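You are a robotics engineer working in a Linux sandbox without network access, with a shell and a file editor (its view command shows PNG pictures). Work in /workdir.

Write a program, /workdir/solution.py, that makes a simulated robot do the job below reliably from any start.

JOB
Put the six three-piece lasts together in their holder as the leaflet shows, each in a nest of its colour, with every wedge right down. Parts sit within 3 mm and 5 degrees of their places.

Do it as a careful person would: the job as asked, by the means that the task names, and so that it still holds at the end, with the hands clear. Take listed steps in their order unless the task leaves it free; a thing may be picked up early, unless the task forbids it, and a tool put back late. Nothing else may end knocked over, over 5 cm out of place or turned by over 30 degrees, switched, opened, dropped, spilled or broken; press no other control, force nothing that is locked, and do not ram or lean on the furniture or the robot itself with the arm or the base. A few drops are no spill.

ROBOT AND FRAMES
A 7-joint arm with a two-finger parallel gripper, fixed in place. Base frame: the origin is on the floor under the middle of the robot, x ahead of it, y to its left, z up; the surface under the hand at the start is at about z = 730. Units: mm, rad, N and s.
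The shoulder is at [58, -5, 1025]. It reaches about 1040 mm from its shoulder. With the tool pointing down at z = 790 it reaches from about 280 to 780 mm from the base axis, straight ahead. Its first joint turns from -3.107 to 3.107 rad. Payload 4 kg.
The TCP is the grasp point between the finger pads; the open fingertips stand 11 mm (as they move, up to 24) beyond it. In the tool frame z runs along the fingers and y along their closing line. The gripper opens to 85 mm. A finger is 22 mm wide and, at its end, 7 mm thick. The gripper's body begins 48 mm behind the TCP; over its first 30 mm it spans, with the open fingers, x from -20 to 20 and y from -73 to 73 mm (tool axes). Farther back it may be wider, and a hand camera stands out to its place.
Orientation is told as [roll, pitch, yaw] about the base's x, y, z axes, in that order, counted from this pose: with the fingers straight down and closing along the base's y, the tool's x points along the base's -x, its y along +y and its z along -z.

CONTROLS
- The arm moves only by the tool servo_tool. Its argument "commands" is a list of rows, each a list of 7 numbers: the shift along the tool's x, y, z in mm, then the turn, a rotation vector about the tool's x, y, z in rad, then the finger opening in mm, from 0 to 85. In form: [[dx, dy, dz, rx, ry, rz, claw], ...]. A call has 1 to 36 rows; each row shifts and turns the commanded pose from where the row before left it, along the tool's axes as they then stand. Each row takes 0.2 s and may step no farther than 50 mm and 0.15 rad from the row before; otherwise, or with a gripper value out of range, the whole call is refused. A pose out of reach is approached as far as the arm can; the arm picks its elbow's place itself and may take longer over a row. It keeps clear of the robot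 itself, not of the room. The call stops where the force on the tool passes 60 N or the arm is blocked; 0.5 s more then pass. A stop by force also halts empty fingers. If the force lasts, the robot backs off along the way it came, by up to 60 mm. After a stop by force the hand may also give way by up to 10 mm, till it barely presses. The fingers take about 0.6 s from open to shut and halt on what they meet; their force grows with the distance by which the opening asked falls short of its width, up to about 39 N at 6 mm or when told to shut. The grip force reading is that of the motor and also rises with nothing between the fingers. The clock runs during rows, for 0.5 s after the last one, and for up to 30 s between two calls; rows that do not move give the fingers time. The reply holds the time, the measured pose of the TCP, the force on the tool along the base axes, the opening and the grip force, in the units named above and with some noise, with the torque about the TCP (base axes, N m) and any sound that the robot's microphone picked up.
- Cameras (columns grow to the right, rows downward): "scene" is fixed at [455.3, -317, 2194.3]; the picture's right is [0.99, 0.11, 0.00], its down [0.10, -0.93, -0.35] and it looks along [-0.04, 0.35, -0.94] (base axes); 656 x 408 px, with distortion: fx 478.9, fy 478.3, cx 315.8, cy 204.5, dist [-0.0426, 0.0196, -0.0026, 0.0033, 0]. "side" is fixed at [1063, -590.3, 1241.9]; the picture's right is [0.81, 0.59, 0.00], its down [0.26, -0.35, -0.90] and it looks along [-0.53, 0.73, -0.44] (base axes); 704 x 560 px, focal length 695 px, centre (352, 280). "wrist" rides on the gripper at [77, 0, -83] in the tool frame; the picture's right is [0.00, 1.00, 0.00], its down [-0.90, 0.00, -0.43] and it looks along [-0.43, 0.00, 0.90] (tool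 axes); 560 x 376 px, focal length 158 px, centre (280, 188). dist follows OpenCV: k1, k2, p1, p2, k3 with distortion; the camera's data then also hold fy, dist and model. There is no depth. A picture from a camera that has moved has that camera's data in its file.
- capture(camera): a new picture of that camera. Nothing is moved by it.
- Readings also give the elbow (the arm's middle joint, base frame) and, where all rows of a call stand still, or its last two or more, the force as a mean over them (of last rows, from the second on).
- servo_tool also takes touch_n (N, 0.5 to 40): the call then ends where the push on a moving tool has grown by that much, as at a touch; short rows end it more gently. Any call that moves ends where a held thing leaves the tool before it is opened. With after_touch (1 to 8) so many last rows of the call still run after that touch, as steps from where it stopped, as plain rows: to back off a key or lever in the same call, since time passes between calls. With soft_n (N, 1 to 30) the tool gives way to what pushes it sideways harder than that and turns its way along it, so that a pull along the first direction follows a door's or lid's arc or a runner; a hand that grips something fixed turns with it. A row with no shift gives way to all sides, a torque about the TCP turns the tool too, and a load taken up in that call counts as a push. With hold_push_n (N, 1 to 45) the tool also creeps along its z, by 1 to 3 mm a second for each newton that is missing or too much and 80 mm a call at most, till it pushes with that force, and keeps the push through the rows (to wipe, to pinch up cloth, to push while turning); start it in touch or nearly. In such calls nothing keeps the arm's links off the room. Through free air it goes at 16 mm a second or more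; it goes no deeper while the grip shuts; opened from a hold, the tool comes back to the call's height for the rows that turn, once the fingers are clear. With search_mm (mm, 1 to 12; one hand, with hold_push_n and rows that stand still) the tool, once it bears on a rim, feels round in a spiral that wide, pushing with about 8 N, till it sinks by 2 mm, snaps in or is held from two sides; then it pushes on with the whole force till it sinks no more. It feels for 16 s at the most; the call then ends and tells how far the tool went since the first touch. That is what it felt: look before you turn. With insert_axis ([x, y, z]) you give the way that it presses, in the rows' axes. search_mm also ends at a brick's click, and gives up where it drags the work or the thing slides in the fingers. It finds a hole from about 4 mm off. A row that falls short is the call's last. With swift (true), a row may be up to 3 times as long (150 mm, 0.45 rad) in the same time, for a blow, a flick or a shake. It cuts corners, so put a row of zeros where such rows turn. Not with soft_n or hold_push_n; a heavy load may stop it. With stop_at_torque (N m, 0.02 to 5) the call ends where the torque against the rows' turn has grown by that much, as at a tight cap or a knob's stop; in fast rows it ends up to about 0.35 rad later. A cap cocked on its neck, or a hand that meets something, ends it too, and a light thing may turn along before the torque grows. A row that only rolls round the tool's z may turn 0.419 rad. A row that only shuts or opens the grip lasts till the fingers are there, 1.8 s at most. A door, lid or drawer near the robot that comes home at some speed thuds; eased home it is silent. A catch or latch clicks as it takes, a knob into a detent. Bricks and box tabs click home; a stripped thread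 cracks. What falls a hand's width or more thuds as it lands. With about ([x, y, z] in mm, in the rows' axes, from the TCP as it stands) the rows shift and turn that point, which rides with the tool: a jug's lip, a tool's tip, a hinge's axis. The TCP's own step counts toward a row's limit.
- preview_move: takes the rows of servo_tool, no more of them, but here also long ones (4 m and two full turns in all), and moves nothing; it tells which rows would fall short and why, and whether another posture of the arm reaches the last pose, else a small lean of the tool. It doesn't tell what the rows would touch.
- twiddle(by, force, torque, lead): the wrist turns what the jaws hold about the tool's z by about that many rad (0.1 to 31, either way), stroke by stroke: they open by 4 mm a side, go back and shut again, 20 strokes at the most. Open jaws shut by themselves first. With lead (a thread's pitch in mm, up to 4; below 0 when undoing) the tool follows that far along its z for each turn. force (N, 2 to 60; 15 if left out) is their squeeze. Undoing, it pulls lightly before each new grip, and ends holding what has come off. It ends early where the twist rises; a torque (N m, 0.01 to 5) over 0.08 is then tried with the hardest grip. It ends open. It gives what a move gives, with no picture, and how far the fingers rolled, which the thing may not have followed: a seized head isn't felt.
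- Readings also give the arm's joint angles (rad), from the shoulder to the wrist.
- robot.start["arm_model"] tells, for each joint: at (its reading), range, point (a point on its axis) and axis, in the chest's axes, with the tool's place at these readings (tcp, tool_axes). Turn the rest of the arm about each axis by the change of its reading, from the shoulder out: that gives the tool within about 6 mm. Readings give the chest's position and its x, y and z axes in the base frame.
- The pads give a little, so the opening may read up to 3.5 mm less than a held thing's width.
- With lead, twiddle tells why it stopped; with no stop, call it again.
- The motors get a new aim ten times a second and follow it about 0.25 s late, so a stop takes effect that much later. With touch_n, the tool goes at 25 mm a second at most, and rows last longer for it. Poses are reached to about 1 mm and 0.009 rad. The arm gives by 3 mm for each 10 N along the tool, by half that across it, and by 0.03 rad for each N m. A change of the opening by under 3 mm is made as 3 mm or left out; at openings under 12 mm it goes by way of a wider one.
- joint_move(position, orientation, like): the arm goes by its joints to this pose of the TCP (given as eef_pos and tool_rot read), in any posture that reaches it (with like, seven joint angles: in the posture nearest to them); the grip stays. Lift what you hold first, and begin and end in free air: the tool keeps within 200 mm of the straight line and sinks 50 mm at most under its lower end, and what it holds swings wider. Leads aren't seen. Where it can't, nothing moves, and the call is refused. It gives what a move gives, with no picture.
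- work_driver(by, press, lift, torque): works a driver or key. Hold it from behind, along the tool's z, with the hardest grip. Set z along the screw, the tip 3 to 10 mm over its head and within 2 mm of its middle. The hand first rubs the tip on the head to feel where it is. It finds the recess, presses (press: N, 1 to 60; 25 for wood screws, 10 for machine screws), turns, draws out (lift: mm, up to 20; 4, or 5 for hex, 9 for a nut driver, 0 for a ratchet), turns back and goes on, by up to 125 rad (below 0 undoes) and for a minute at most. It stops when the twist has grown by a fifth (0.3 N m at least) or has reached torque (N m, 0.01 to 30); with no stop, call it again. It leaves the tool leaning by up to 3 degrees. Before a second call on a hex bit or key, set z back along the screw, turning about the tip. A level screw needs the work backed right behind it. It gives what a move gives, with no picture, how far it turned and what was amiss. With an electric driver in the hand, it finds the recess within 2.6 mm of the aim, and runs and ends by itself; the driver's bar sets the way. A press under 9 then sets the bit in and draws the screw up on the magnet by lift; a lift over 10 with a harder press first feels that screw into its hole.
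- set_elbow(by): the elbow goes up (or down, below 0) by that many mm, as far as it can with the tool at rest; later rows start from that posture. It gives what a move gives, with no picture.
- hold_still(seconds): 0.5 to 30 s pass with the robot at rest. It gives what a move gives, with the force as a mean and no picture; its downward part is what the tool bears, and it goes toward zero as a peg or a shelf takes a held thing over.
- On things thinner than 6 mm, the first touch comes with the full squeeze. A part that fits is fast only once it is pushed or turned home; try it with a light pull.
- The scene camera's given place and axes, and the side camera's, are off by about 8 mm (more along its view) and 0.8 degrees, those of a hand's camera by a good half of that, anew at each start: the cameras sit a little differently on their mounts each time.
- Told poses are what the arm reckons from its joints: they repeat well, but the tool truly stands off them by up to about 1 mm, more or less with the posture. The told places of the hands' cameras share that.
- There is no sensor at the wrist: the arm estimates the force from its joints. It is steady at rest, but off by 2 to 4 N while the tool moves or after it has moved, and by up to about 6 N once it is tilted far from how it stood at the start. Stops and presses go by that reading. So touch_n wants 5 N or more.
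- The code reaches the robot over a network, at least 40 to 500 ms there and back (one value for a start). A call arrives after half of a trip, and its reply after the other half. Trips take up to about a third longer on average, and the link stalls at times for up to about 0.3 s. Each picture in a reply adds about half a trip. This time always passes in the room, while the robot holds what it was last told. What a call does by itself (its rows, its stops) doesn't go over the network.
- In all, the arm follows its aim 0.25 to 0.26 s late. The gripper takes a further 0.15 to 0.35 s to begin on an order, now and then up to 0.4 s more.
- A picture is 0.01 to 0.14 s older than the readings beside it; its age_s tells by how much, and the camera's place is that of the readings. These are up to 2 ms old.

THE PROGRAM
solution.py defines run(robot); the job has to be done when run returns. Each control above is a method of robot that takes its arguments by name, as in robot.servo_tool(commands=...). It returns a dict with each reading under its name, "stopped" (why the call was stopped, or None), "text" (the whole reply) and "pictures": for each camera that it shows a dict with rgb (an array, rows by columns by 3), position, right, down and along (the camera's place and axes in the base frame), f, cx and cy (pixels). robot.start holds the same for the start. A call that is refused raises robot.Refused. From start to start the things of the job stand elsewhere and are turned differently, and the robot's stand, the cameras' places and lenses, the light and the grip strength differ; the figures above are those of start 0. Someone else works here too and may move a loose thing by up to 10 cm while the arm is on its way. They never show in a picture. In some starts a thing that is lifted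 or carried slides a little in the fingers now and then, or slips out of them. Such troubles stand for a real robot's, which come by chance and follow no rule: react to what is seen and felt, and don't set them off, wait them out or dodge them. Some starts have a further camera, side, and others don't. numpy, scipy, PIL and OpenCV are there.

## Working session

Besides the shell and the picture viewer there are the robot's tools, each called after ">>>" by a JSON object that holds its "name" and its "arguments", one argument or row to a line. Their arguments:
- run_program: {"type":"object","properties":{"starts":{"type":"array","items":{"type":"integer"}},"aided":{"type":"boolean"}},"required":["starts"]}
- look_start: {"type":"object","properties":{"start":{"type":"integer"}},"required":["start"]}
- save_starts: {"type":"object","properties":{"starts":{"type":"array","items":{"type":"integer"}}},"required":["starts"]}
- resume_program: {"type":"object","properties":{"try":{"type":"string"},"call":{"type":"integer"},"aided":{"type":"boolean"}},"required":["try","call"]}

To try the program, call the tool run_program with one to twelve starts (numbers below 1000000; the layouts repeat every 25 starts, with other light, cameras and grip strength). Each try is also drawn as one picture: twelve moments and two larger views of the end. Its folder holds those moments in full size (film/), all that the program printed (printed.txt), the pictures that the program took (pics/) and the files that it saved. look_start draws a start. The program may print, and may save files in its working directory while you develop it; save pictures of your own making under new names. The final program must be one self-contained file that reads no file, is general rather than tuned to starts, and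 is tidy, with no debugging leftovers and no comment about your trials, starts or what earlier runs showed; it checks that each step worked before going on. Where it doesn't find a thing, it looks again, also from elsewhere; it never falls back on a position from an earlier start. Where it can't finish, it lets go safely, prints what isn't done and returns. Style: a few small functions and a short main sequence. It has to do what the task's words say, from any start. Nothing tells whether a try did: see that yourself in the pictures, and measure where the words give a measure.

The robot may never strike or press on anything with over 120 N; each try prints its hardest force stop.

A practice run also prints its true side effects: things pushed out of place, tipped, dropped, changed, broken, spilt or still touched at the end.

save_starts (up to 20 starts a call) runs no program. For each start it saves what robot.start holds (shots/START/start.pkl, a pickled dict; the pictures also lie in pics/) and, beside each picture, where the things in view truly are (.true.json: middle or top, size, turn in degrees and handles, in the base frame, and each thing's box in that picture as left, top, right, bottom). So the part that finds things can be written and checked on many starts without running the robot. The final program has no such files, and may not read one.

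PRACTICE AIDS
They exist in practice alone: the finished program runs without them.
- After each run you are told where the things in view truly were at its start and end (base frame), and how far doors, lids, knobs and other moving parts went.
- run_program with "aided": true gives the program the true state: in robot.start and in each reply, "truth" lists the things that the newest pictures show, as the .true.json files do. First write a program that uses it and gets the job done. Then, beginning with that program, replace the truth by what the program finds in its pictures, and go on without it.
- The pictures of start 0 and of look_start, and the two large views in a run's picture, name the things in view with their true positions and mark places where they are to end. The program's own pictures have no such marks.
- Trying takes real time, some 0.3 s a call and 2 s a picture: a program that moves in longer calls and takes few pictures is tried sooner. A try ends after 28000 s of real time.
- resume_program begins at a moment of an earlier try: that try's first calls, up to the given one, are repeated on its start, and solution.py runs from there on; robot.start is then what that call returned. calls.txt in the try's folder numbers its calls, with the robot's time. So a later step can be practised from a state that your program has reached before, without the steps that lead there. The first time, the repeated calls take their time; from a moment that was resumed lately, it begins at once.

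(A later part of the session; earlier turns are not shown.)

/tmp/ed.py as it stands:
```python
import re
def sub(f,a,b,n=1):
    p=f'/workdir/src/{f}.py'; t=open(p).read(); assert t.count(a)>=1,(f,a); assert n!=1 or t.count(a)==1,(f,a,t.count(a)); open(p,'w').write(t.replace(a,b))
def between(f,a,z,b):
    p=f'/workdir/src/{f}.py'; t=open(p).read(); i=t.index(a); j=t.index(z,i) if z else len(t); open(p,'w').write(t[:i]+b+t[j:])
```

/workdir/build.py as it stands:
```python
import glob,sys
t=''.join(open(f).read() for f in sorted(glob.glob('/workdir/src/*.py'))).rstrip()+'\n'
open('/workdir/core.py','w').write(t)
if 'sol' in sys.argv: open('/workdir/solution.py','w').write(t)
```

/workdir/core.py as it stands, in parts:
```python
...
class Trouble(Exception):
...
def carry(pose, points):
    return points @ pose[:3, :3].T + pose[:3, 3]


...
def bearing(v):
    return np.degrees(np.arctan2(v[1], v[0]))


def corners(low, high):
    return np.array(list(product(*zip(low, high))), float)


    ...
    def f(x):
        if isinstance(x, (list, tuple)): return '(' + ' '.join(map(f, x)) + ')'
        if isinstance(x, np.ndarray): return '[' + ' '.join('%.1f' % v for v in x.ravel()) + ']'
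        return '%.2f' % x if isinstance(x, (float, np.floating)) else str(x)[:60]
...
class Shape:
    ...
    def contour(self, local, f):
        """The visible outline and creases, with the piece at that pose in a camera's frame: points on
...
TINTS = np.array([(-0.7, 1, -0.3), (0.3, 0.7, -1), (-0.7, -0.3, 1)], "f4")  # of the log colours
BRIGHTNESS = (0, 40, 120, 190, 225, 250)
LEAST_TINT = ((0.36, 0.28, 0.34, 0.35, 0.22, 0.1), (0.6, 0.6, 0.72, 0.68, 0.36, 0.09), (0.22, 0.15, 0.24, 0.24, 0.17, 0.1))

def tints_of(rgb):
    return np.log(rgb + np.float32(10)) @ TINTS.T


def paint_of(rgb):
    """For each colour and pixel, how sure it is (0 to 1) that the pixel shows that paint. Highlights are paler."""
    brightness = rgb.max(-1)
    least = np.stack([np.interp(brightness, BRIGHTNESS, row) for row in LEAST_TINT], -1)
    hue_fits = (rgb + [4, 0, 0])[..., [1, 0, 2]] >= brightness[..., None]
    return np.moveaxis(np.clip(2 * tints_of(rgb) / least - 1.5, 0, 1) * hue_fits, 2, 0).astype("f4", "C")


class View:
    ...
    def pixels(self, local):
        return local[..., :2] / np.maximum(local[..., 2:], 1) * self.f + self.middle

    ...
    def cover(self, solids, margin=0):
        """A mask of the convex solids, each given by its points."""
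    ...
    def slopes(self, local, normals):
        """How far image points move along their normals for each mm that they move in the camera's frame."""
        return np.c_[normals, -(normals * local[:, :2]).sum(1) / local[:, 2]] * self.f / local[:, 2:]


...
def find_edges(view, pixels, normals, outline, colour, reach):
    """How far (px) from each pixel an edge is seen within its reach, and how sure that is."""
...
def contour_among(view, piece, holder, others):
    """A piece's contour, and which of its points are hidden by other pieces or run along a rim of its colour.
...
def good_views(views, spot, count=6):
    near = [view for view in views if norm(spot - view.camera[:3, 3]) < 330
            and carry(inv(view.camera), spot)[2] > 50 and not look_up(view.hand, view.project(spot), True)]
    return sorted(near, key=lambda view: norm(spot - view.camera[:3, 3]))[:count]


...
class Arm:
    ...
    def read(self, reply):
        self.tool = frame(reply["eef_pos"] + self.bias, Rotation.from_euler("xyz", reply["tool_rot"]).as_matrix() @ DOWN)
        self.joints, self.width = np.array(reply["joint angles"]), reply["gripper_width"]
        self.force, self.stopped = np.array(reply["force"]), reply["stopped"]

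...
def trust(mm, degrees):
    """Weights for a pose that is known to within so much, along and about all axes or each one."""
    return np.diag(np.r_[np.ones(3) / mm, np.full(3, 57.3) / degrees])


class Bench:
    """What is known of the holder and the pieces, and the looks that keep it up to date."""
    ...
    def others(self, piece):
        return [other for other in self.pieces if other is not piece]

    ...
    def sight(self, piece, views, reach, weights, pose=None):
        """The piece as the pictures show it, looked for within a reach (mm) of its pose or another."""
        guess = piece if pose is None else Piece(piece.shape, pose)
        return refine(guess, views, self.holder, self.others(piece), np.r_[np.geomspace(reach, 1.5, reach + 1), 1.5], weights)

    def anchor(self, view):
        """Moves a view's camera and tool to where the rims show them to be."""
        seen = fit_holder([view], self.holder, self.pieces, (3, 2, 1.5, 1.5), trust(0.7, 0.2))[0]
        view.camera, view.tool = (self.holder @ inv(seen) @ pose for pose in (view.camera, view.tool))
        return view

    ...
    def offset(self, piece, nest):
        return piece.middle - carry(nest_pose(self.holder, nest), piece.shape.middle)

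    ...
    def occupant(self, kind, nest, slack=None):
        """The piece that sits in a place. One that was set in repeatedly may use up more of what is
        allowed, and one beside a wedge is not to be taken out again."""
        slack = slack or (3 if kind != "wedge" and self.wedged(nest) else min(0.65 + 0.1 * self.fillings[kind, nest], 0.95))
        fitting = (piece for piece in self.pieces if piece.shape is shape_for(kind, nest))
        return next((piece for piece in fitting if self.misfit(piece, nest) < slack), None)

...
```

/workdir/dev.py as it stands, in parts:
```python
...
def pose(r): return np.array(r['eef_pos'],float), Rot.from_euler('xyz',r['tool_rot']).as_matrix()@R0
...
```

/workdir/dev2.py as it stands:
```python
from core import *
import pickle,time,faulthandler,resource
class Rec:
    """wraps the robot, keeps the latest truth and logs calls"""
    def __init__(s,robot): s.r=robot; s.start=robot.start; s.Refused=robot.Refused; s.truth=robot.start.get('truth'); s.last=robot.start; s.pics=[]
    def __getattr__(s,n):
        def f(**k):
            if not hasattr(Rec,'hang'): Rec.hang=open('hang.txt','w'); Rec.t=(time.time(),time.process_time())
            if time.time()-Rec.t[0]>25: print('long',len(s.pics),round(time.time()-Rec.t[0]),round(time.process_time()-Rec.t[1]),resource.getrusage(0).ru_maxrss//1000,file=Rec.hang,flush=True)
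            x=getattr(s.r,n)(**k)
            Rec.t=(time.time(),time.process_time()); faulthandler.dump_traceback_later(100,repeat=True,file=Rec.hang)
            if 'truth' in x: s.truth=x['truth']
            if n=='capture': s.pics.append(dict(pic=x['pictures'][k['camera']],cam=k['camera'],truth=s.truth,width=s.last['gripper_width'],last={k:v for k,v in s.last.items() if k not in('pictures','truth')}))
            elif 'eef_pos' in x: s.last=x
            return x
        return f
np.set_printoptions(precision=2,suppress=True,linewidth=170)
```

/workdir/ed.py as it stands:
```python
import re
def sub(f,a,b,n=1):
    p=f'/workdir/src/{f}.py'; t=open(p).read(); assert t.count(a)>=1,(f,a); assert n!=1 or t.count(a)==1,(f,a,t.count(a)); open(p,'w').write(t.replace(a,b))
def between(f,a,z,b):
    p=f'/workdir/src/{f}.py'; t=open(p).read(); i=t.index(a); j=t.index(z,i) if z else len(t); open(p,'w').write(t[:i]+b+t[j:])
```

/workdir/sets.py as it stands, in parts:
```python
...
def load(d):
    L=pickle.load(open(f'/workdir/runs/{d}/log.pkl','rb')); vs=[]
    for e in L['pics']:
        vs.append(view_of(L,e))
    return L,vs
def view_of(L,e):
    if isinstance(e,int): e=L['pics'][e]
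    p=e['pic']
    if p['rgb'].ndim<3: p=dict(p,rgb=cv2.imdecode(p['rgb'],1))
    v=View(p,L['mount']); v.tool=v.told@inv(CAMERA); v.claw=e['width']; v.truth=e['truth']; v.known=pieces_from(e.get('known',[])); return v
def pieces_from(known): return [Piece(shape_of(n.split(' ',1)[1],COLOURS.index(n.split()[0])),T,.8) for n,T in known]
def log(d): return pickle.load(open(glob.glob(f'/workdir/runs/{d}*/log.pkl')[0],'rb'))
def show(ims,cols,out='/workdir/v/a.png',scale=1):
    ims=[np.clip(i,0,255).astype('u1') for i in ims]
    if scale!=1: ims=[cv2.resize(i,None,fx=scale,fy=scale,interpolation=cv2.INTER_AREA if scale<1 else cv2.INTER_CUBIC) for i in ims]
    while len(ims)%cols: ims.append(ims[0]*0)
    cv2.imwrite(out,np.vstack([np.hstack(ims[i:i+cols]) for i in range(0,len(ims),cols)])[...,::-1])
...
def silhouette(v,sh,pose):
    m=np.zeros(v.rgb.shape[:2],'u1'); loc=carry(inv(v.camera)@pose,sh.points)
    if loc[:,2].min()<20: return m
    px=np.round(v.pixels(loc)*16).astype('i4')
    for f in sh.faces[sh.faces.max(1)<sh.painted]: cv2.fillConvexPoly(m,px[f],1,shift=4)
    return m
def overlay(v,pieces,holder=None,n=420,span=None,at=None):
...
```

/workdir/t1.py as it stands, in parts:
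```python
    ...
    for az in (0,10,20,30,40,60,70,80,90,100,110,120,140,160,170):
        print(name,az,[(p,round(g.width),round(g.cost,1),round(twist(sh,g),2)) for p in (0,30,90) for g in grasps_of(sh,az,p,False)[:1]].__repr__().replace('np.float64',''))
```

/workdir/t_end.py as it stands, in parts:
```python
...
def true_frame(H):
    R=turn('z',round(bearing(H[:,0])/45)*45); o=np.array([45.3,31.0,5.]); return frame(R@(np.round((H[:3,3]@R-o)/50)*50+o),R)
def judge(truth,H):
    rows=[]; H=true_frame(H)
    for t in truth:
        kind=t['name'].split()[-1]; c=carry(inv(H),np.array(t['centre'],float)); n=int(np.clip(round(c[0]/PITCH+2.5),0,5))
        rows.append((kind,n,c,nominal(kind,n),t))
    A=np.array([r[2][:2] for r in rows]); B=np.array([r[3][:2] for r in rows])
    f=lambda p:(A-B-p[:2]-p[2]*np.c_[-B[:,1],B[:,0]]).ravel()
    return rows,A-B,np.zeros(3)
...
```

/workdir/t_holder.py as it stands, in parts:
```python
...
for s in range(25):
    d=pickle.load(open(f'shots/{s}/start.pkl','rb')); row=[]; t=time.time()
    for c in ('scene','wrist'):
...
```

```bash
cd /workdir && export OMP_NUM_THREADS=1 OPENBLAS_NUM_THREADS=1 && cat > t_yaw.py <<'E'
from t_end import *
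rows=[]
for d in sorted(sum([glob.glob(f'runs/{p}*') for p in sys.argv[1:]],[])):
    if 'All six' not in open(d+'/printed.txt').read(): continue
    L=pickle.load(open(d+'/log.pkl','rb')); H=L['holder']; T=true_frame(H); n=len(L['pics']); tr={}
    for k in range(n-10,n):
        for r in judge(L['pics'][k]['truth'],H)[0]: tr[r[:2]]=((r[4]['yaw']-bearing(T[:,0])+90)%180-90,r[4]['tilt'])
    for p in pieces_from(L['known']):
        loc=inv(H)@p.pose; nest=int(np.clip(round(loc[0,3]/PITCH+2.5),0,5))
        if (p.shape.kind,nest) in tr: rows.append((d[5:],p.shape.kind,nest,(bearing(loc[:,0])+90)%180-90,np.degrees(np.arccos(min(1,loc[2,2]))),*tr[p.shape.kind,nest]))
for kind in KINDS:
    a=np.array([r[3:] for r in rows if r[1]==kind]); print(kind,len(a),sorted(Counter(a[:,2].round()).items()),'err',(a[:,0]-a[:,2]).mean(),(a[:,0]-a[:,2]).std(),'slope',np.polyfit(a[:,2],a[:,0],1),'tilt est',np.percentile(a[:,1],[50,90,100]))
for r in rows:
    if abs(r[5])>=3 or abs(r[3])>2.5: print(r[:3],np.array(r[3:]))
E
python3 t_yaw.py 021 023 026 027 030 | sed 's/np.float64//g'
cat > t_s.py <<'E'
from sets import *
L=log('030_start67'); ims=[]
for k in (86,108,124,134,258,223):
    v=view_of(L,k-1); known=v.hand|v.cover([p.outer for p in v.known],5); im=v.rgb.copy(); pm=(v.paint.max(0)>.6)&~known; im[pm]=(255,0,255); ims.append(im)
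show(ims,2)
E
python3 t_s.py
```

```text
toe 186 [((-2.0), 7), ((-1.0), 32), ((0.0), 89), ((1.0), 51), ((2.0), 7)] err 0.09984969300595882 0.8142362152430335 slope [0.83 0.12] tilt est [0.39 0.86 1.78]
heel 155 [((-5.0), 1), ((-2.0), 5), ((-1.0), 34), ((0.0), 67), ((1.0), 39), ((2.0), 7), ((3.0), 2)] err 0.07183811015889072 0.774412738027433 slope [0.71 0.09] tilt est [1.   1.91 3.94]
wedge 155 [((-3.0), 1), ((-2.0), 6), ((-1.0), 29), ((0.0), 73), ((1.0), 35), ((2.0), 9), ((3.0), 2)] err -0.0068902302298072884 0.9018278873459586 slope [0.12 0.08] tilt est [0.66 1.4  1.99]
('021_start31', 'heel', 1) [2.63 0.85 2.   0.  ]
('021_start42', 'toe', 0) [-2.78  0.46 -1.    0.  ]
('023_start30', 'toe', 3) [2.59 0.12 2.   0.  ]
('023_start30', 'heel', 3) [-2.89  1.55 -2.    0.  ]
('023_start30', 'wedge', 3) [-0.44  1.01 -3.    1.  ]
('023_start48', 'heel', 4) [2.87 0.61 3.   0.  ]
('023_start48', 'wedge', 4) [0.51 0.84 3.   0.  ]
('027_start57', 'heel', 2) [2.63 1.52 2.   0.  ]
('027_start64', 'toe', 0) [-2.7   0.54 -1.    0.  ]
('030_start66', 'toe', 0) [3.12 0.99 0.   0.  ]
('030_start67', 'toe', 3) [2.78 0.77 1.   0.  ]
('030_start70', 'heel', 0) [-3.23  1.05 -5.    0.  ]
('030_start70', 'toe', 3) [2.72 1.42 0.   0.  ]
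('030_start71', 'heel', 0) [2.95 1.61 2.   0.  ]
```

View /workdir/v/a.png

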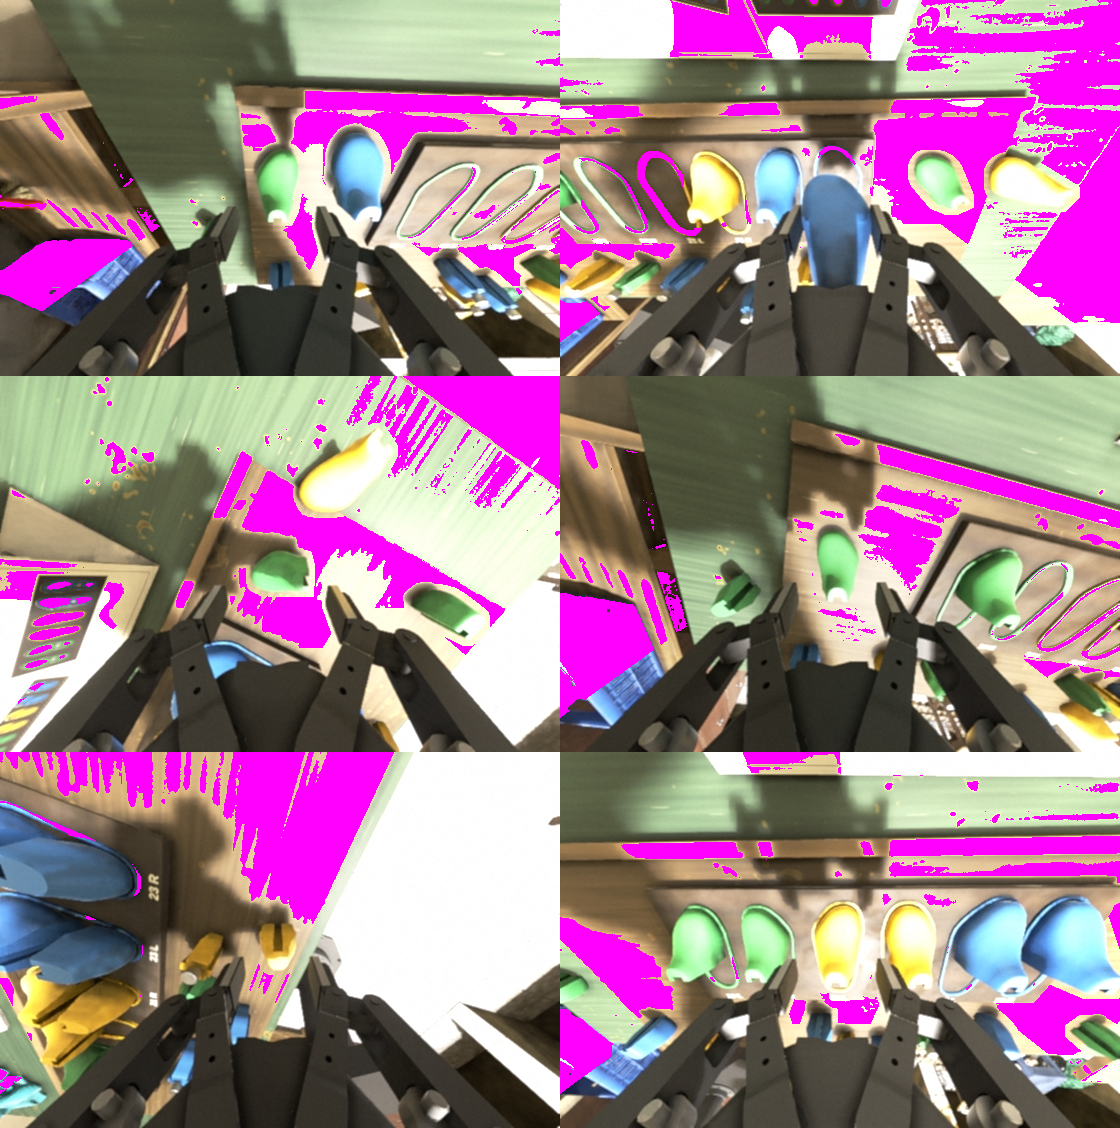

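```bash
cd /workdir && export OMP_NUM_THREADS=1 OPENBLAS_NUM_THREADS=1 && cat > t_pix.py <<'E'
from sets import *
out={}; rng=np.random.default_rng(0)
for d in sorted(sum([glob.glob(f'runs/{p}*') for p in ('019','021','023','026','027','030')],[])):
    try: L=pickle.load(open(d+'/log.pkl','rb'))
    except Exception: continue
    H=L['holder']; X=[[],[],[],[]]
    ks=[k for k,e in enumerate(L['pics']) if e['tag'] in('take','confirm','look_at') and len(e['known'])==18]
    if not ks: continue
    for k in ks[::max(1,len(ks)//16)]:
        v=view_of(L,k); rgb=cv2.GaussianBlur(v.rgb.astype('f4'),(0,0),.6)
        tr=np.array([t['centre'] for t in v.truth],float)
        if any(min(norm(p.middle-c) for p in v.known)>18 for c in tr): continue
        sil=[silhouette(v,p.shape,p.pose)>0 for p in v.known]; cnt=np.sum(sil,0)
        for p,s in zip(v.known,sil):
            if norm(p.middle-v.camera[:3,3])<300:
                m=cv2.erode((s&(cnt==1)).astype('u1'),np.ones((5,5),'u1'))>0; X[p.shape.colour].append(rgb[m&~v.hand])
        bench=v.cover([carry(H,corners((u,w,-24),(u+57,w+41,-24))) for u in range(-570,570,57) for w in range(-280,130,41) if norm(carry(H,np.array([u+28,w+20,0.]))-v.camera[:3,3])<330])
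        m=bench&~v.hand&~v.cover([p.outer for p in v.known],5)&~v.cover([carry(H,corners((-258,-88,0),(258,88,5)))],2); X[3].append(rgb[m])
    X=[np.vstack(x) for x in X]; out[d[5:]]=[x[rng.choice(len(x),min(len(x),30000),replace=False)].astype('f4') for x in X]
pickle.dump(out,open('pix.pkl','wb'))
for d,X in out.items():
    print(d,'hit',np.array([(paint_of(X[c][None])[c]>.5).mean() for c in range(3)]),'false',(paint_of(X[3][None])>.5).mean((1,2)),'sat',(X[3].max(1)>245).mean().round(2))
E
timeout 560 python3 t_pix.py
```

```text
019_start18 hit [0.92 0.98 0.98] false [0. 0. 0.] sat 0.0
019_start26 hit [0.96 0.99 0.97] false [0. 0. 0.] sat 0.0
019_start28 hit [0.98 0.97 0.98] false [0.   0.02 0.  ] sat 0.01
019_start31 hit [0.96 0.88 0.99] false [0. 0. 0.] sat 0.0
019_start37 hit [0.94 0.96 0.98] false [0. 0. 0.] sat 0.0
019_start4 hit [0.95 0.97 0.97] false [0. 0. 0.] sat 0.0
021_start31 hit [0.9  0.85 0.99] false [0. 0. 0.] sat 0.0
021_start34 hit [0.97 0.96 0.99] false [0. 0. 0.] sat 0.0
021_start36 hit [0.96 0.99 0.98] false [0. 0. 0.] sat 0.0
021_start38 hit [0.95 0.96 0.97] false [0. 0. 0.] sat 0.0
021_start40 hit [0.95 0.99 0.97] false [0. 0. 0.] sat 0.0
021_start42 hit [0.95 0.97 0.98] false [0. 0. 0.] sat 0.0
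021_start44 hit [0.86 0.91 0.97] false [0. 0. 0.] sat 0.0
023_start30 hit [0.96 0.99 0.97] false [0. 0. 0.] sat 0.0
023_start35 hit [0.95 0.95 0.98] false [0.   0.01 0.  ] sat 0.0
023_start46 hit [0.9  0.98 0.94] false [0. 0. 0.] sat 0.0
023_start47 hit [0.98 0.93 0.99] false [0. 0. 0.] sat 0.0
023_start48 hit [0.95 0.93 0.98] false [0. 0. 0.] sat 0.0
023_start49 hit [0.97 0.99 0.96] false [0.   0.01 0.  ] sat 0.0
026_start50 hit [0.89 0.97 0.94] false [0. 0. 0.] sat 0.0
026_start51 hit [0.97 0.99 0.98] false [0.   0.02 0.  ] sat 0.0
026_start52 hit [0.87 0.94 0.91] false [0. 0. 0.] sat 0.0
026_start53 hit [0.92 0.97 0.97] false [0. 0. 0.] sat 0.0
026_start56 hit [0.97 0.99 0.99] false [0. 0. 0.] sat 0.0
026_start61 hit [0.97 0.97 0.98] false [0.   0.01 0.  ] sat 0.0
027_start54 hit [0.95 0.98 0.95] false [0. 0. 0.] sat 0.0
027_start57 hit [0.96 0.98 0.98] false [0. 0. 0.] sat 0.0
027_start58 hit [0.97 0.96 0.99] false [0. 0. 0.] sat 0.0
027_start59 hit [0.96 0.98 0.99] false [0. 0. 0.] sat 0.0
027_start62 hit [0.95 0.98 0.91] false [0.   0.01 0.  ] sat 0.0
027_start64 hit [0.96 0.89 0.98] false [0. 0. 0.] sat 0.0
030_start65 hit [0.91 0.98 0.96] false [0.   0.01 0.  ] sat 0.0
030_start66 hit [0.92 0.91 0.97] false [0. 0. 0.] sat 0.0
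030_start67 hit [0.9  0.82 0.89] false [0.01 0.35 0.  ] sat 0.34
030_start68 hit [0.93 0.94 0.98] false [0. 0. 0.] sat 0.0
030_start70 hit [0.88 0.96 0.96] false [0. 0. 0.] sat 0.0
030_start71 hit [0.92 0.96 0.95] false [0. 0. 0.] sat 0.0
```

```bash
cd /workdir && export OMP_NUM_THREADS=1 OPENBLAS_NUM_THREADS=1 && cat > t_pix2.py <<'E'
from sets import *
P=pickle.load(open('pix.pkl','rb'))
def panel(sets,c,xk):
    im=np.zeros((300,512,3),'f4')
    for ch,X in sets:
        t=tints_of(X)[:,c]; h=np.histogram2d(np.clip(t,0,1.49),xk(X),(300,512),((0,1.5),(0,256)))[0][::-1]; h=cv2.GaussianBlur(h,(0,0),1.2); im[...,ch]+=np.clip(np.log1p(h*3)/3,0,1)*255
    for b in range(512):
        y=299-int(np.interp(b/2,BRIGHTNESS,LEAST_TINT[c])*200); im[y,b]=255
    return im
ims=[]
for c,xk in ((1,lambda X:X.max(1)),(1,lambda X:X[:,1]),(0,lambda X:X.max(1))):
    for sel in (lambda d:'67' not in d,lambda d:'67' in d):
        fg=np.vstack([X[c][::(1 if '67' in d else 8)] for d,X in P.items() if sel(d)]); bg=np.vstack([X[3][::(1 if '67' in d else 8)] for d,X in P.items() if sel(d)])
        ok=lambda X:X[(X+[4,0,0])[:,[1,0,2]][:,c]>=X.max(1)]
        ims.append(panel([(1,ok(fg)),(0,ok(bg))],c,xk))
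show(ims,2)
E
python3 t_pix2.py
```

```text
(no output)
```

View /workdir/v/a.png

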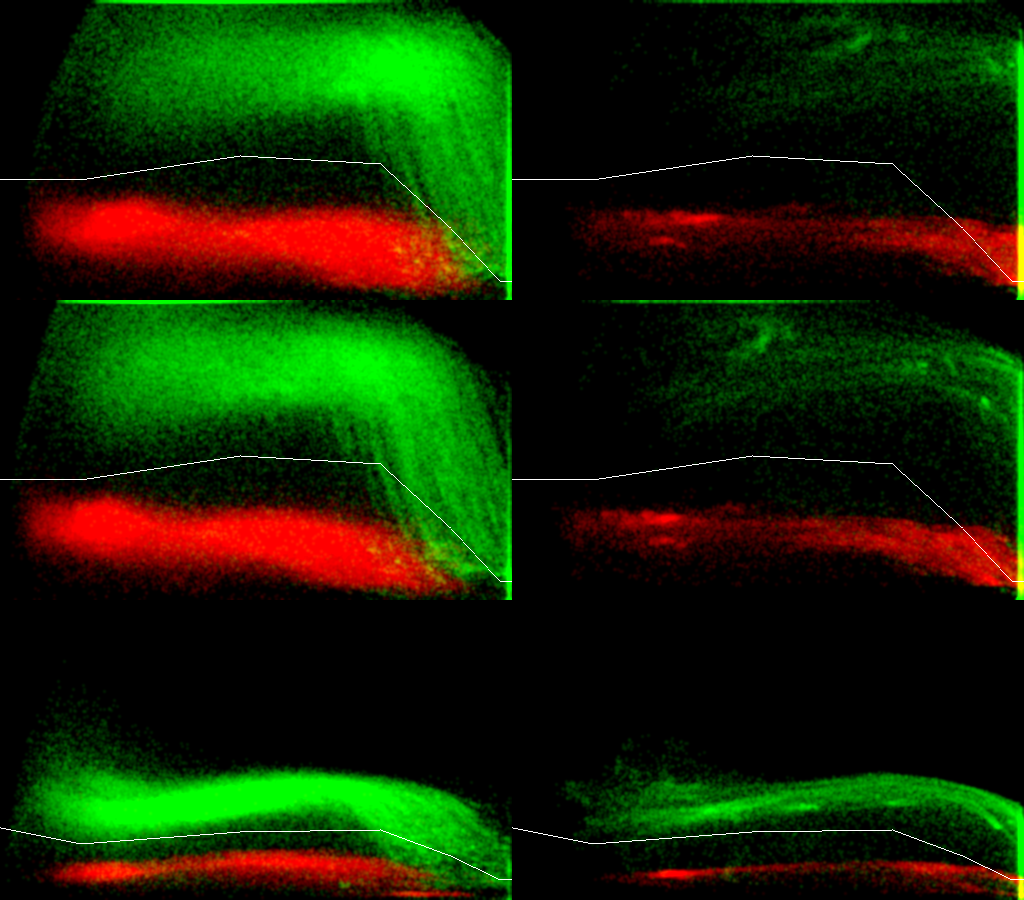

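>>> {"name": "save_starts", "arguments": {
  "starts": [200,201,202,203,204,205,206,207,208,209,210,211,212,213,214,215,216,217,218,219]
}}

```text
shots/200: start.pkl, pics/000_scene.true.json, pics/000_wrist.true.json, pics/000_side.true.json
shots/201: start.pkl, pics/000_scene.true.json, pics/000_wrist.true.json, pics/000_side.true.json
shots/202: start.pkl, pics/000_scene.true.json, pics/000_wrist.true.json, pics/000_side.true.json
shots/203: start.pkl, pics/000_scene.true.json, pics/000_wrist.true.json, pics/000_side.true.json
shots/204: start.pkl, pics/000_scene.true.json, pics/000_wrist.true.json, pics/000_side.true.json
shots/205: start.pkl, pics/000_scene.true.json, pics/000_wrist.true.json, pics/000_side.true.json
shots/206: start.pkl, pics/000_scene.true.json, pics/000_wrist.true.json, pics/000_side.true.json
shots/207: start.pkl, pics/000_scene.true.json, pics/000_wrist.true.json, pics/000_side.true.json
shots/208: start.pkl, pics/000_scene.true.json, pics/000_wrist.true.json, pics/000_side.true.json
shots/209: start.pkl, pics/000_scene.true.json, pics/000_wrist.true.json, pics/000_side.true.json
shots/210: start.pkl, pics/000_scene.true.json, pics/000_wrist.true.json, pics/000_side.true.json
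shots/211: start.pkl, pics/000_scene.true.json, pics/000_wrist.true.json, pics/000_side.true.json
shots/212: start.pkl, pics/000_scene.true.json, pics/000_wrist.true.json, pics/000_side.true.json
shots/213: start.pkl, pics/000_scene.true.json, pics/000_wrist.true.json, pics/000_side.true.json
shots/214: start.pkl, pics/000_scene.true.json, pics/000_wrist.true.json, pics/000_side.true.json
shots/215: start.pkl, pics/000_scene.true.json, pics/000_wrist.true.json, pics/000_side.true.json
shots/216: start.pkl, pics/000_scene.true.json, pics/000_wrist.true.json, pics/000_side.true.json
shots/217: start.pkl, pics/000_scene.true.json, pics/000_wrist.true.json, pics/000_side.true.json
shots/218: start.pkl, pics/000_scene.true.json, pics/000_wrist.true.json, pics/000_side.true.json
shots/219: start.pkl, pics/000_scene.true.json, pics/000_wrist.true.json, pics/000_side.true.json
```

>>> {"name": "save_starts", "arguments": {
  "starts": [220,221,222,223,224,225,226,227,228,229,230,231,232,233,234,235,236,237,238,239]
}}

```text
shots/220: start.pkl, pics/000_scene.true.json, pics/000_wrist.true.json, pics/000_side.true.json
shots/221: start.pkl, pics/000_scene.true.json, pics/000_wrist.true.json, pics/000_side.true.json
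shots/222: start.pkl, pics/000_scene.true.json, pics/000_wrist.true.json, pics/000_side.true.json
shots/223: start.pkl, pics/000_scene.true.json, pics/000_wrist.true.json, pics/000_side.true.json
shots/224: start.pkl, pics/000_scene.true.json, pics/000_wrist.true.json, pics/000_side.true.json
shots/225: start.pkl, pics/000_scene.true.json, pics/000_wrist.true.json, pics/000_side.true.json
shots/226: start.pkl, pics/000_scene.true.json, pics/000_wrist.true.json, pics/000_side.true.json
shots/227: start.pkl, pics/000_scene.true.json, pics/000_wrist.true.json, pics/000_side.true.json
shots/228: start.pkl, pics/000_scene.true.json, pics/000_wrist.true.json, pics/000_side.true.json
shots/229: start.pkl, pics/000_scene.true.json, pics/000_wrist.true.json, pics/000_side.true.json
shots/230: start.pkl, pics/000_scene.true.json, pics/000_wrist.true.json, pics/000_side.true.json
shots/231: start.pkl, pics/000_scene.true.json, pics/000_wrist.true.json, pics/000_side.true.json
shots/232: start.pkl, pics/000_scene.true.json, pics/000_wrist.true.json, pics/000_side.true.json
shots/233: start.pkl, pics/000_scene.true.json, pics/000_wrist.true.json, pics/000_side.true.json
shots/234: start.pkl, pics/000_scene.true.json, pics/000_wrist.true.json, pics/000_side.true.json
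shots/235: start.pkl, pics/000_scene.true.json, pics/000_wrist.true.json, pics/000_side.true.json
shots/236: start.pkl, pics/000_scene.true.json, pics/000_wrist.true.json, pics/000_side.true.json
shots/237: start.pkl, pics/000_scene.true.json, pics/000_wrist.true.json, pics/000_side.true.json
shots/238: start.pkl, pics/000_scene.true.json, pics/000_wrist.true.json, pics/000_side.true.json
shots/239: start.pkl, pics/000_scene.true.json, pics/000_wrist.true.json, pics/000_side.true.json
```

>>> {"name": "save_starts", "arguments": {
  "starts": [240,241,242,243,244,245,246,247,248,249,250,251,252,253,254,255,256,257,258,259]
}}

```text
shots/240: start.pkl, pics/000_scene.true.json, pics/000_wrist.true.json, pics/000_side.true.json
shots/241: start.pkl, pics/000_scene.true.json, pics/000_wrist.true.json, pics/000_side.true.json
shots/242: start.pkl, pics/000_scene.true.json, pics/000_wrist.true.json, pics/000_side.true.json
shots/243: start.pkl, pics/000_scene.true.json, pics/000_wrist.true.json, pics/000_side.true.json
shots/244: start.pkl, pics/000_scene.true.json, pics/000_wrist.true.json, pics/000_side.true.json
shots/245: start.pkl, pics/000_scene.true.json, pics/000_wrist.true.json, pics/000_side.true.json
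shots/246: start.pkl, pics/000_scene.true.json, pics/000_wrist.true.json, pics/000_side.true.json
shots/247: start.pkl, pics/000_scene.true.json, pics/000_wrist.true.json, pics/000_side.true.json
shots/248: start.pkl, pics/000_scene.true.json, pics/000_wrist.true.json, pics/000_side.true.json
shots/249: start.pkl, pics/000_scene.true.json, pics/000_wrist.true.json, pics/000_side.true.json
shots/250: start.pkl, pics/000_scene.true.json, pics/000_wrist.true.json, pics/000_side.true.json
shots/251: start.pkl, pics/000_scene.true.json, pics/000_wrist.true.json, pics/000_side.true.json
shots/252: start.pkl, pics/000_scene.true.json, pics/000_wrist.true.json, pics/000_side.true.json
shots/253: start.pkl, pics/000_scene.true.json, pics/000_wrist.true.json, pics/000_side.true.json
shots/254: start.pkl, pics/000_scene.true.json, pics/000_wrist.true.json, pics/000_side.true.json
shots/255: start.pkl, pics/000_scene.true.json, pics/000_wrist.true.json, pics/000_side.true.json
shots/256: start.pkl, pics/000_scene.true.json, pics/000_wrist.true.json, pics/000_side.true.json
shots/257: start.pkl, pics/000_scene.true.json, pics/000_wrist.true.json, pics/000_side.true.json
shots/258: start.pkl, pics/000_scene.true.json, pics/000_wrist.true.json, pics/000_side.true.json
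shots/259: start.pkl, pics/000_scene.true.json, pics/000_wrist.true.json, pics/000_side.true.json
```

```bash
cd /workdir && export OMP_NUM_THREADS=1 OPENBLAS_NUM_THREADS=1; cat > t_light.py <<'E'
from sets import *
ims=[];rows=[]
for s in range(200,260):
    p=pickle.load(open(f'shots/{s}/start.pkl','rb'))['pictures']['wrist']; im=np.ascontiguousarray(p['rgb'],'u1'); t=im[:250]
    rows.append((np.median(t.max(2)),s,(t.max(2)>245).mean(),im))
rows.sort(key=lambda r:r[0])
for m,s,sat,im in rows:
    im=cv2.resize(im,None,fx=.36,fy=.36,interpolation=cv2.INTER_AREA); cv2.putText(im,f'{s}',(3,128),0,.5,(255,0,0),2); ims.append(im)
show(ims,8); print([(s,int(m),round(float(x),2)) for m,s,x,_ in rows])
E
python3 t_light.py
```

```text
[(231, 99, 0.0), (213, 101, 0.0), (218, 105, 0.0), (236, 106, 0.0), (220, 107, 0.0), (243, 108, 0.0), (248, 108, 0.0), (209, 109, 0.0), (259, 112, 0.0), (226, 115, 0.0), (246, 115, 0.0), (212, 116, 0.01), (217, 119, 0.0), (252, 119, 0.0), (227, 122, 0.0), (223, 123, 0.0), (257, 123, 0.0), (253, 126, 0.0), (215, 127, 0.05), (203, 128, 0.13), (251, 128, 0.02), (216, 130, 0.01), (241, 130, 0.0), (233, 131, 0.0), (221, 133, 0.11), (228, 133, 0.0), (245, 133, 0.01), (255, 133, 0.01), (204, 134, 0.0), (229, 138, 0.0), (214, 139, 0.04), (224, 139, 0.02), (239, 144, 0.0), (254, 148, 0.01), (249, 150, 0.0), (222, 151, 0.01), (234, 151, 0.04), (232, 152, 0.0), (201, 154, 0.27), (206, 154, 0.0), (210, 155, 0.0), (225, 155, 0.0), (235, 155, 0.28), (211, 161, 0.0), (230, 162, 0.02), (200, 164, 0.0), (202, 164, 0.05), (240, 164, 0.09), (242, 164, 0.13), (207, 171, 0.01), (250, 171, 0.0), (219, 173, 0.0), (247, 174, 0.04), (238, 177, 0.0), (208, 180, 0.0), (244, 181, 0.07), (237, 184, 0.08), (205, 188, 0.17), (258, 191, 0.01), (256, 192, 0.35)]
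```

View /workdir/v/a.png

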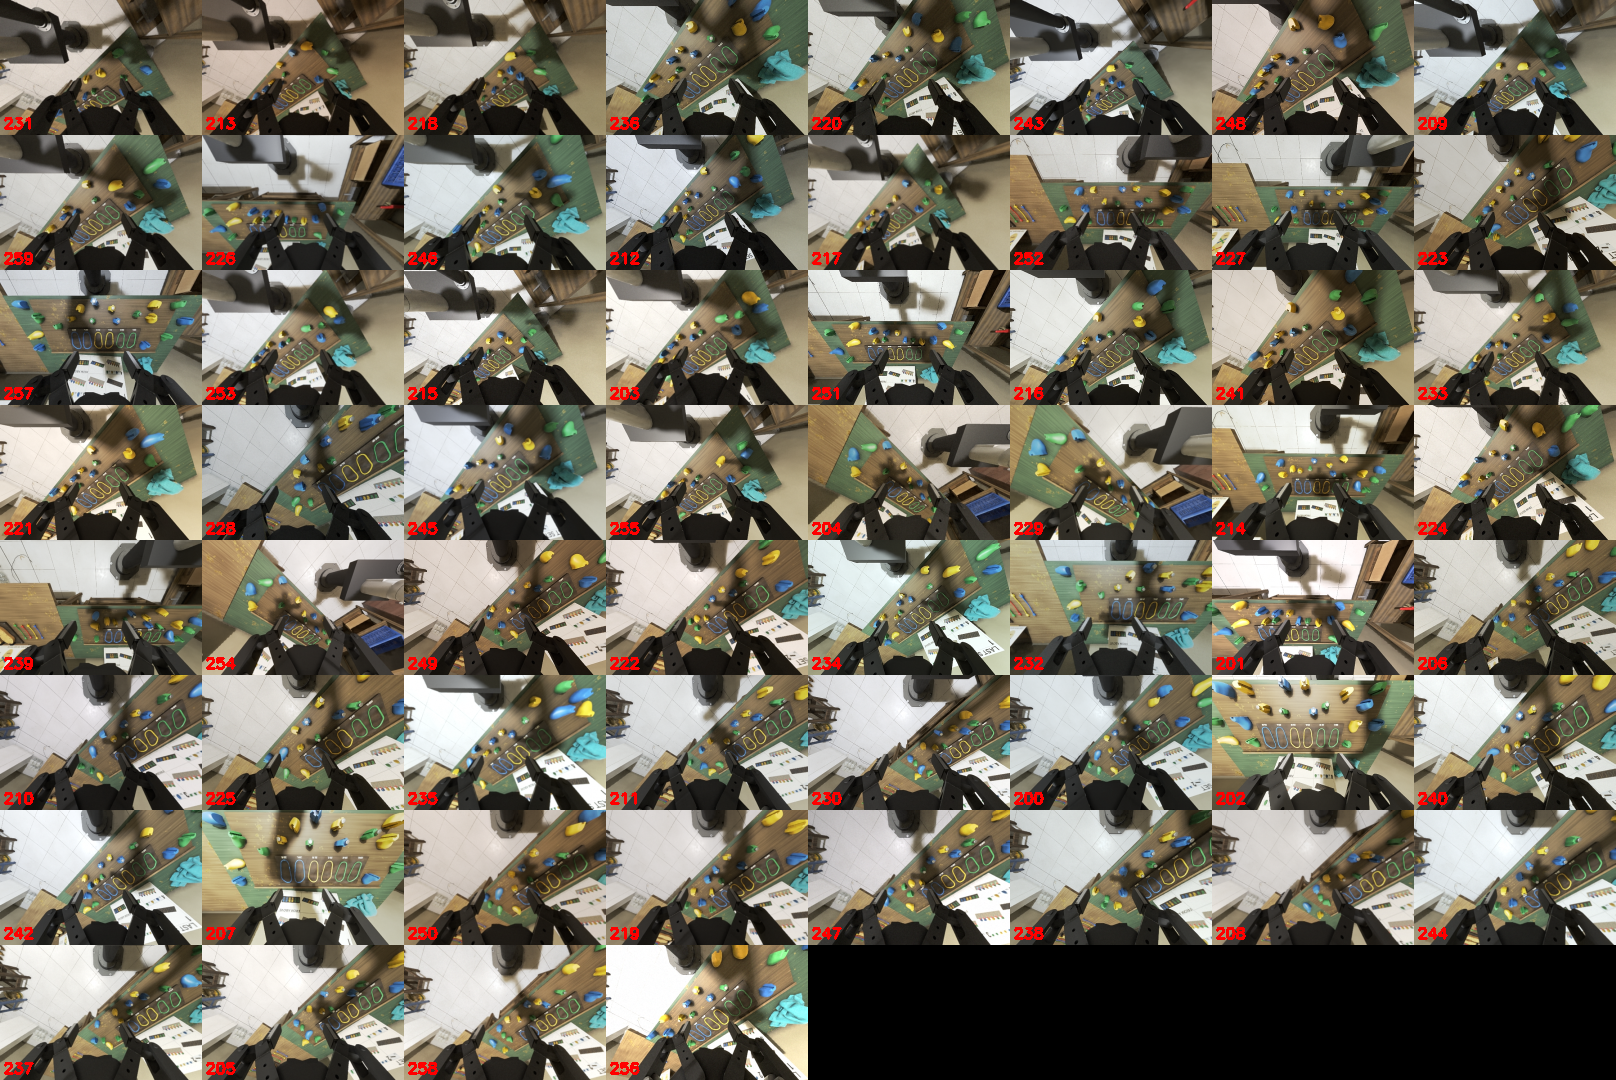

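```bash
cd /workdir && export OMP_NUM_THREADS=1 OPENBLAS_NUM_THREADS=1 && cat > t_pix3.py <<'E'
from sets import *
P=pickle.load(open('pix.pkl','rb'))
def pt(X,c,B,row,g):
    b=X[:,1] if g else X.max(1); hue=(X+[4,0,0])[:,[1,0,2]][:,c]>=X.max(1)
    return np.clip(2*tints_of(X)[:,c]/np.interp(b,B,row)-1.5,0,1)*hue
B=BRIGHTNESS
for c,g,row in [(1,0,LEAST_TINT[1]),(1,1,LEAST_TINT[1]),(1,0,(.6,.6,.72,.68,.46,.4)),(1,1,(.6,.6,.72,.62,.42,.3)),(1,1,(.6,.6,.72,.62,.40,.25)),(1,1,(.6,.6,.72,.6,.38,.2)),(0,0,LEAST_TINT[0]),(0,0,(.36,.28,.34,.35,.24,.17)),(0,0,(.36,.28,.34,.35,.24,.2))]:
    h={d:pt(X[c],c,B,row,g).mean() for d,X in P.items()}; f={d:pt(X[3],c,B,row,g).mean() for d,X in P.items()}; k='030_start67'
    print(c,g,row,'hit mean %.3f min %.3f 67 %.3f | false max other %.3f 67 %.3f'%(np.mean(list(h.values())),min(v for d,v in h.items() if d!=k),h[k],max(v for d,v in f.items() if d!=k),f[k]))
E
python3 t_pix3.py; cat t_f2.py
```

```text
1 0 (0.6, 0.6, 0.72, 0.68, 0.36, 0.09) hit mean 0.953 min 0.852 67 0.820 | false max other 0.024 67 0.353
1 1 (0.6, 0.6, 0.72, 0.68, 0.36, 0.09) hit mean 0.929 min 0.805 67 0.815 | false max other 0.015 67 0.134
1 0 (0.6, 0.6, 0.72, 0.68, 0.46, 0.4) hit mean 0.894 min 0.815 67 0.647 | false max other 0.011 67 0.011
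1 1 (0.6, 0.6, 0.72, 0.62, 0.42, 0.3) hit mean 0.900 min 0.812 67 0.693 | false max other 0.015 67 0.011
1 1 (0.6, 0.6, 0.72, 0.62, 0.4, 0.25) hit mean 0.908 min 0.816 67 0.720 | false max other 0.015 67 0.024
1 1 (0.6, 0.6, 0.72, 0.6, 0.38, 0.2) hit mean 0.918 min 0.825 67 0.748 | false max other 0.015 67 0.049
0 0 (0.36, 0.28, 0.34, 0.35, 0.22, 0.1) hit mean 0.930 min 0.848 67 0.899 | false max other 0.004 67 0.015
0 0 (0.36, 0.28, 0.34, 0.35, 0.24, 0.17) hit mean 0.922 min 0.847 67 0.871 | false max other 0.004 67 0.000
0 0 (0.36, 0.28, 0.34, 0.35, 0.24, 0.2) hit mean 0.919 min 0.847 67 0.852 | false max other 0.004 67 0.000
from sets import *
import core,sys
from t_find import survey_views,err
R=core.refine; calls=[]
def rf(*a,**k):
    q=R(*a,**k); calls.append((q,len(a[4]),a[4][-1])); return q
core.refine=rf
for d in sys.argv[1:]:
    L=log(d); vs=survey_views(L)[-27:]; t=time.time(); calls.clear(); P=find_pieces(vs,L['holder'],[]); t=time.time()-t
    al=[]
    for p in P:
        alts=[q.match for q,_,r in calls if r<2 and norm(q.middle-p.middle)<30 and (q.shape is not p.shape or (degrees_between(q.pose,p.pose)>15 and p.shape.kind!='wedge'))]
        al.append(max(alts,default=0))
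    m=np.array([p.match for p in P]); al=np.array(al)
    print(d,len(P),Counter(p.shape for p in P)==FULL_SET,'%.0fs'%t,len(calls),'right',np.sort(m)[:4],'%.2f'%np.median(m),'alt',np.sort(al)[::-1][:3],'gap',np.sort(m-al)[:3],resource.getrusage(0).ru_maxrss//1000,flush=True)
```

```bash
cd /workdir && export OMP_NUM_THREADS=1 OPENBLAS_NUM_THREADS=1 && R="021_start31 021_start44 023_start46 023_start47 027_start64 030_start66 030_start67 026_start52 026_start53 030_start70 030_start68 023_start48"; (python3 t_f2.py $R > o1.txt 2>&1 &) ; sleep 5; cat > e16.py <<'E'
from ed import *
sub('30_view','''BRIGHTNESS = (0, 40, 120, 190, 225, 250)
LEAST_TINT = ((0.36, 0.28, 0.34, 0.35, 0.22, 0.1), (0.6, 0.6, 0.72, 0.68, 0.36, 0.09), (0.22, 0.15, 0.24, 0.24, 0.17, 0.1))''','''LEVELS = (0, 40, 120, 190, 225, 250)  # of the green channel, or of the blue one for blue
LEAST_TINT = ((0.36, 0.28, 0.34, 0.35, 0.23, 0.15), (0.6, 0.62, 0.72, 0.62, 0.42, 0.29), (0.22, 0.15, 0.24, 0.24, 0.17, 0.1))''')
sub('30_view','''    brightness = rgb.max(-1)
    least = np.stack([np.interp(brightness, BRIGHTNESS, row) for row in LEAST_TINT], -1)
    hue_fits = (rgb + [4, 0, 0])[..., [1, 0, 2]] >= brightness[..., None]
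''','''    least = np.stack([np.interp(rgb[..., channel], LEVELS, row) for channel, row in zip((1, 1, 2), LEAST_TINT)], -1)
    hue_fits = (rgb + [4, 0, 0])[..., [1, 0, 2]] >= rgb.max(-1, keepdims=True)
''')
E
python3 e16.py && python3 build.py && timeout 560 python3 t_f2.py $R > o2.txt 2>&1; cat o1.txt; echo; cat o2.txt
```

```text
021_start31 18 True 15s 198 right [0.68 0.72 0.72 0.72] 0.76 alt [0.58 0.57 0.54] gap [0.15 0.19 0.22] 414
021_start44 18 True 15s 198 right [0.65 0.66 0.66 0.67] 0.74 alt [0.58 0.57 0.54] gap [0.15 0.16 0.2 ] 456
023_start46 18 True 19s 255 right [0.68 0.69 0.69 0.7 ] 0.76 alt [0.55 0.54 0.54] gap [0.19 0.23 0.23] 497
023_start47 18 True 16s 198 right [0.67 0.68 0.71 0.71] 0.74 alt [0.58 0.55 0.53] gap [0.2  0.2  0.23] 497
027_start64 18 True 15s 198 right [0.65 0.68 0.69 0.69] 0.75 alt [0.55 0.5  0.48] gap [0.22 0.25 0.28] 497
030_start66 18 True 16s 198 right [0.68 0.69 0.69 0.71] 0.74 alt [0.59 0.58 0.57] gap [0.15 0.18 0.23] 497
030_start67 18 True 57s 926 right [0.54 0.55 0.58 0.6 ] 0.66 alt [0.53 0.49 0.47] gap [0.16 0.17 0.24] 532
026_start52 18 True 20s 255 right [0.64 0.65 0.67 0.68] 0.72 alt [0.52 0.49 0.48] gap [0.18 0.23 0.24] 532
026_start53 18 True 20s 255 right [0.65 0.67 0.71 0.73] 0.78 alt [0.59 0.55 0.53] gap [0.18 0.22 0.24] 532
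030_start70 18 True 37s 540 right [0.59 0.6  0.62 0.63] 0.69 alt [0.51 0.5  0.47] gap [0.21 0.22 0.23] 532
030_start68 18 True 16s 198 right [0.67 0.67 0.7  0.71] 0.74 alt [0.57 0.57 0.55] gap [0.13 0.18 0.21] 532

021_start31 18 True 15s 198 right [0.68 0.71 0.72 0.72] 0.76 alt [0.57 0.57 0.57] gap [0.15 0.19 0.22] 419
021_start44 18 True 17s 255 right [0.65 0.65 0.66 0.67] 0.73 alt [0.58 0.57 0.54] gap [0.14 0.16 0.19] 427
023_start46 18 True 19s 255 right [0.67 0.69 0.69 0.69] 0.75 alt [0.55 0.53 0.52] gap [0.19 0.22 0.23] 433
023_start47 18 True 20s 266 right [0.66 0.68 0.71 0.71] 0.74 alt [0.58 0.55 0.52] gap [0.2  0.2  0.23] 478
027_start64 18 True 16s 198 right [0.65 0.68 0.68 0.69] 0.75 alt [0.55 0.5  0.47] gap [0.22 0.24 0.28] 478
030_start66 18 True 15s 198 right [0.68 0.69 0.69 0.71] 0.74 alt [0.59 0.58 0.58] gap [0.15 0.22 0.25] 479
030_start67 18 True 41s 597 right [0.54 0.55 0.6  0.61] 0.66 alt [0.53 0.49 0.46] gap [0.16 0.17 0.22] 530
026_start52 18 True 19s 255 right [0.64 0.65 0.67 0.68] 0.70 alt [0.52 0.49 0.49] gap [0.18 0.21 0.23] 530
026_start53 18 True 19s 255 right [0.65 0.67 0.71 0.72] 0.77 alt [0.59 0.55 0.55] gap [0.17 0.21 0.24] 530
030_start70 18 True 37s 540 right [0.59 0.6  0.61 0.62] 0.68 alt [0.51 0.5  0.47] gap [0.21 0.22 0.23] 530
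030_start68 18 True 17s 198 right [0.67 0.67 0.69 0.71] 0.74 alt [0.57 0.56 0.55] gap [0.13 0.18 0.21] 530
023_start48 18 True 16s 229 right [0.74 0.74 0.76 0.76] 0.81 alt [0.64 0.56 0.54] gap [0.19 0.26 0.28] 530
```

```bash
cd /workdir && export OMP_NUM_THREADS=1 OPENBLAS_NUM_THREADS=1 && cat > t_ov.py <<'E'
from t_end import *
d,kind,nest=sys.argv[1],sys.argv[2],int(sys.argv[3]); end=int(sys.argv[4]) if len(sys.argv)>4 else None
L=log(d); n=end or len(L['pics']); b=Bench(None); b.holder=L['holder']; b.pieces=pieces_from(L['pics'][n]['known'] if end else L['known']); H=b.holder
vs=[b.anchor(view_of(L,k)) for k in range(n-10,n)]; p=b.occupant(kind,nest,3); g=good_views(vs,p.middle)
for r in judge(vs[-1].truth,H)[0]:
    if r[:2]==(kind,nest): print('true',r[2]-r[3],r[4]['yaw']-bearing(H[:,0]))
q=b.sight(p,g,4,trust(3,3)); print(b.offset(p,nest)@H[:3,:3],b.offset(q,nest)@H[:3,:3],q.match,Rotation.from_matrix(H[:3,:3].T@q.pose[:3,:3]).as_rotvec(degrees=True))
ims=[]
for v in g:
    im=overlay(v,[q],n=400); c,hid=contour_among(v,q,H,b.others(p)); uv=v.pixels(c[0]); full=v.pixels(q.shape.contour(inv(v.camera)@q.pose,v.f*2)[0]); cc=(full.min(0)+full.max(0))/2; s=400/(np.ptp(full,axis=0).max()+24)
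    miss,sure=find_edges(v,uv,c[1],c[2],q.shape.colour,1.5*norm(v.slopes(c[0],c[1]),axis=1))
    for u,nr,m,w,h in zip(uv,c[1],miss,sure,hid):
        if not h and w>.3: cv2.circle(im,tuple(np.round((u+nr*m-cc)*s+200).astype(int).tolist()),2,(0,255,0),-1)
    ims.append(im); print(carry(inv(H),v.camera[:3,3]))
show(ims,3)
E
python3 t_ov.py 030_start67 heel 5 336
```

```text
true [0.79 1.48 0.65] -0.02351935644610137
[ 2.47  0.84 -0.84] [ 2.72  1.   -0.7 ] 0.6336126348556721 [ 0.61 -2.67  1.29]
[268.52 -47.56 198.54]
[137.46 -46.01 199.07]
[137.86  75.57 198.37]
[  6.37  77.   197.11]
```

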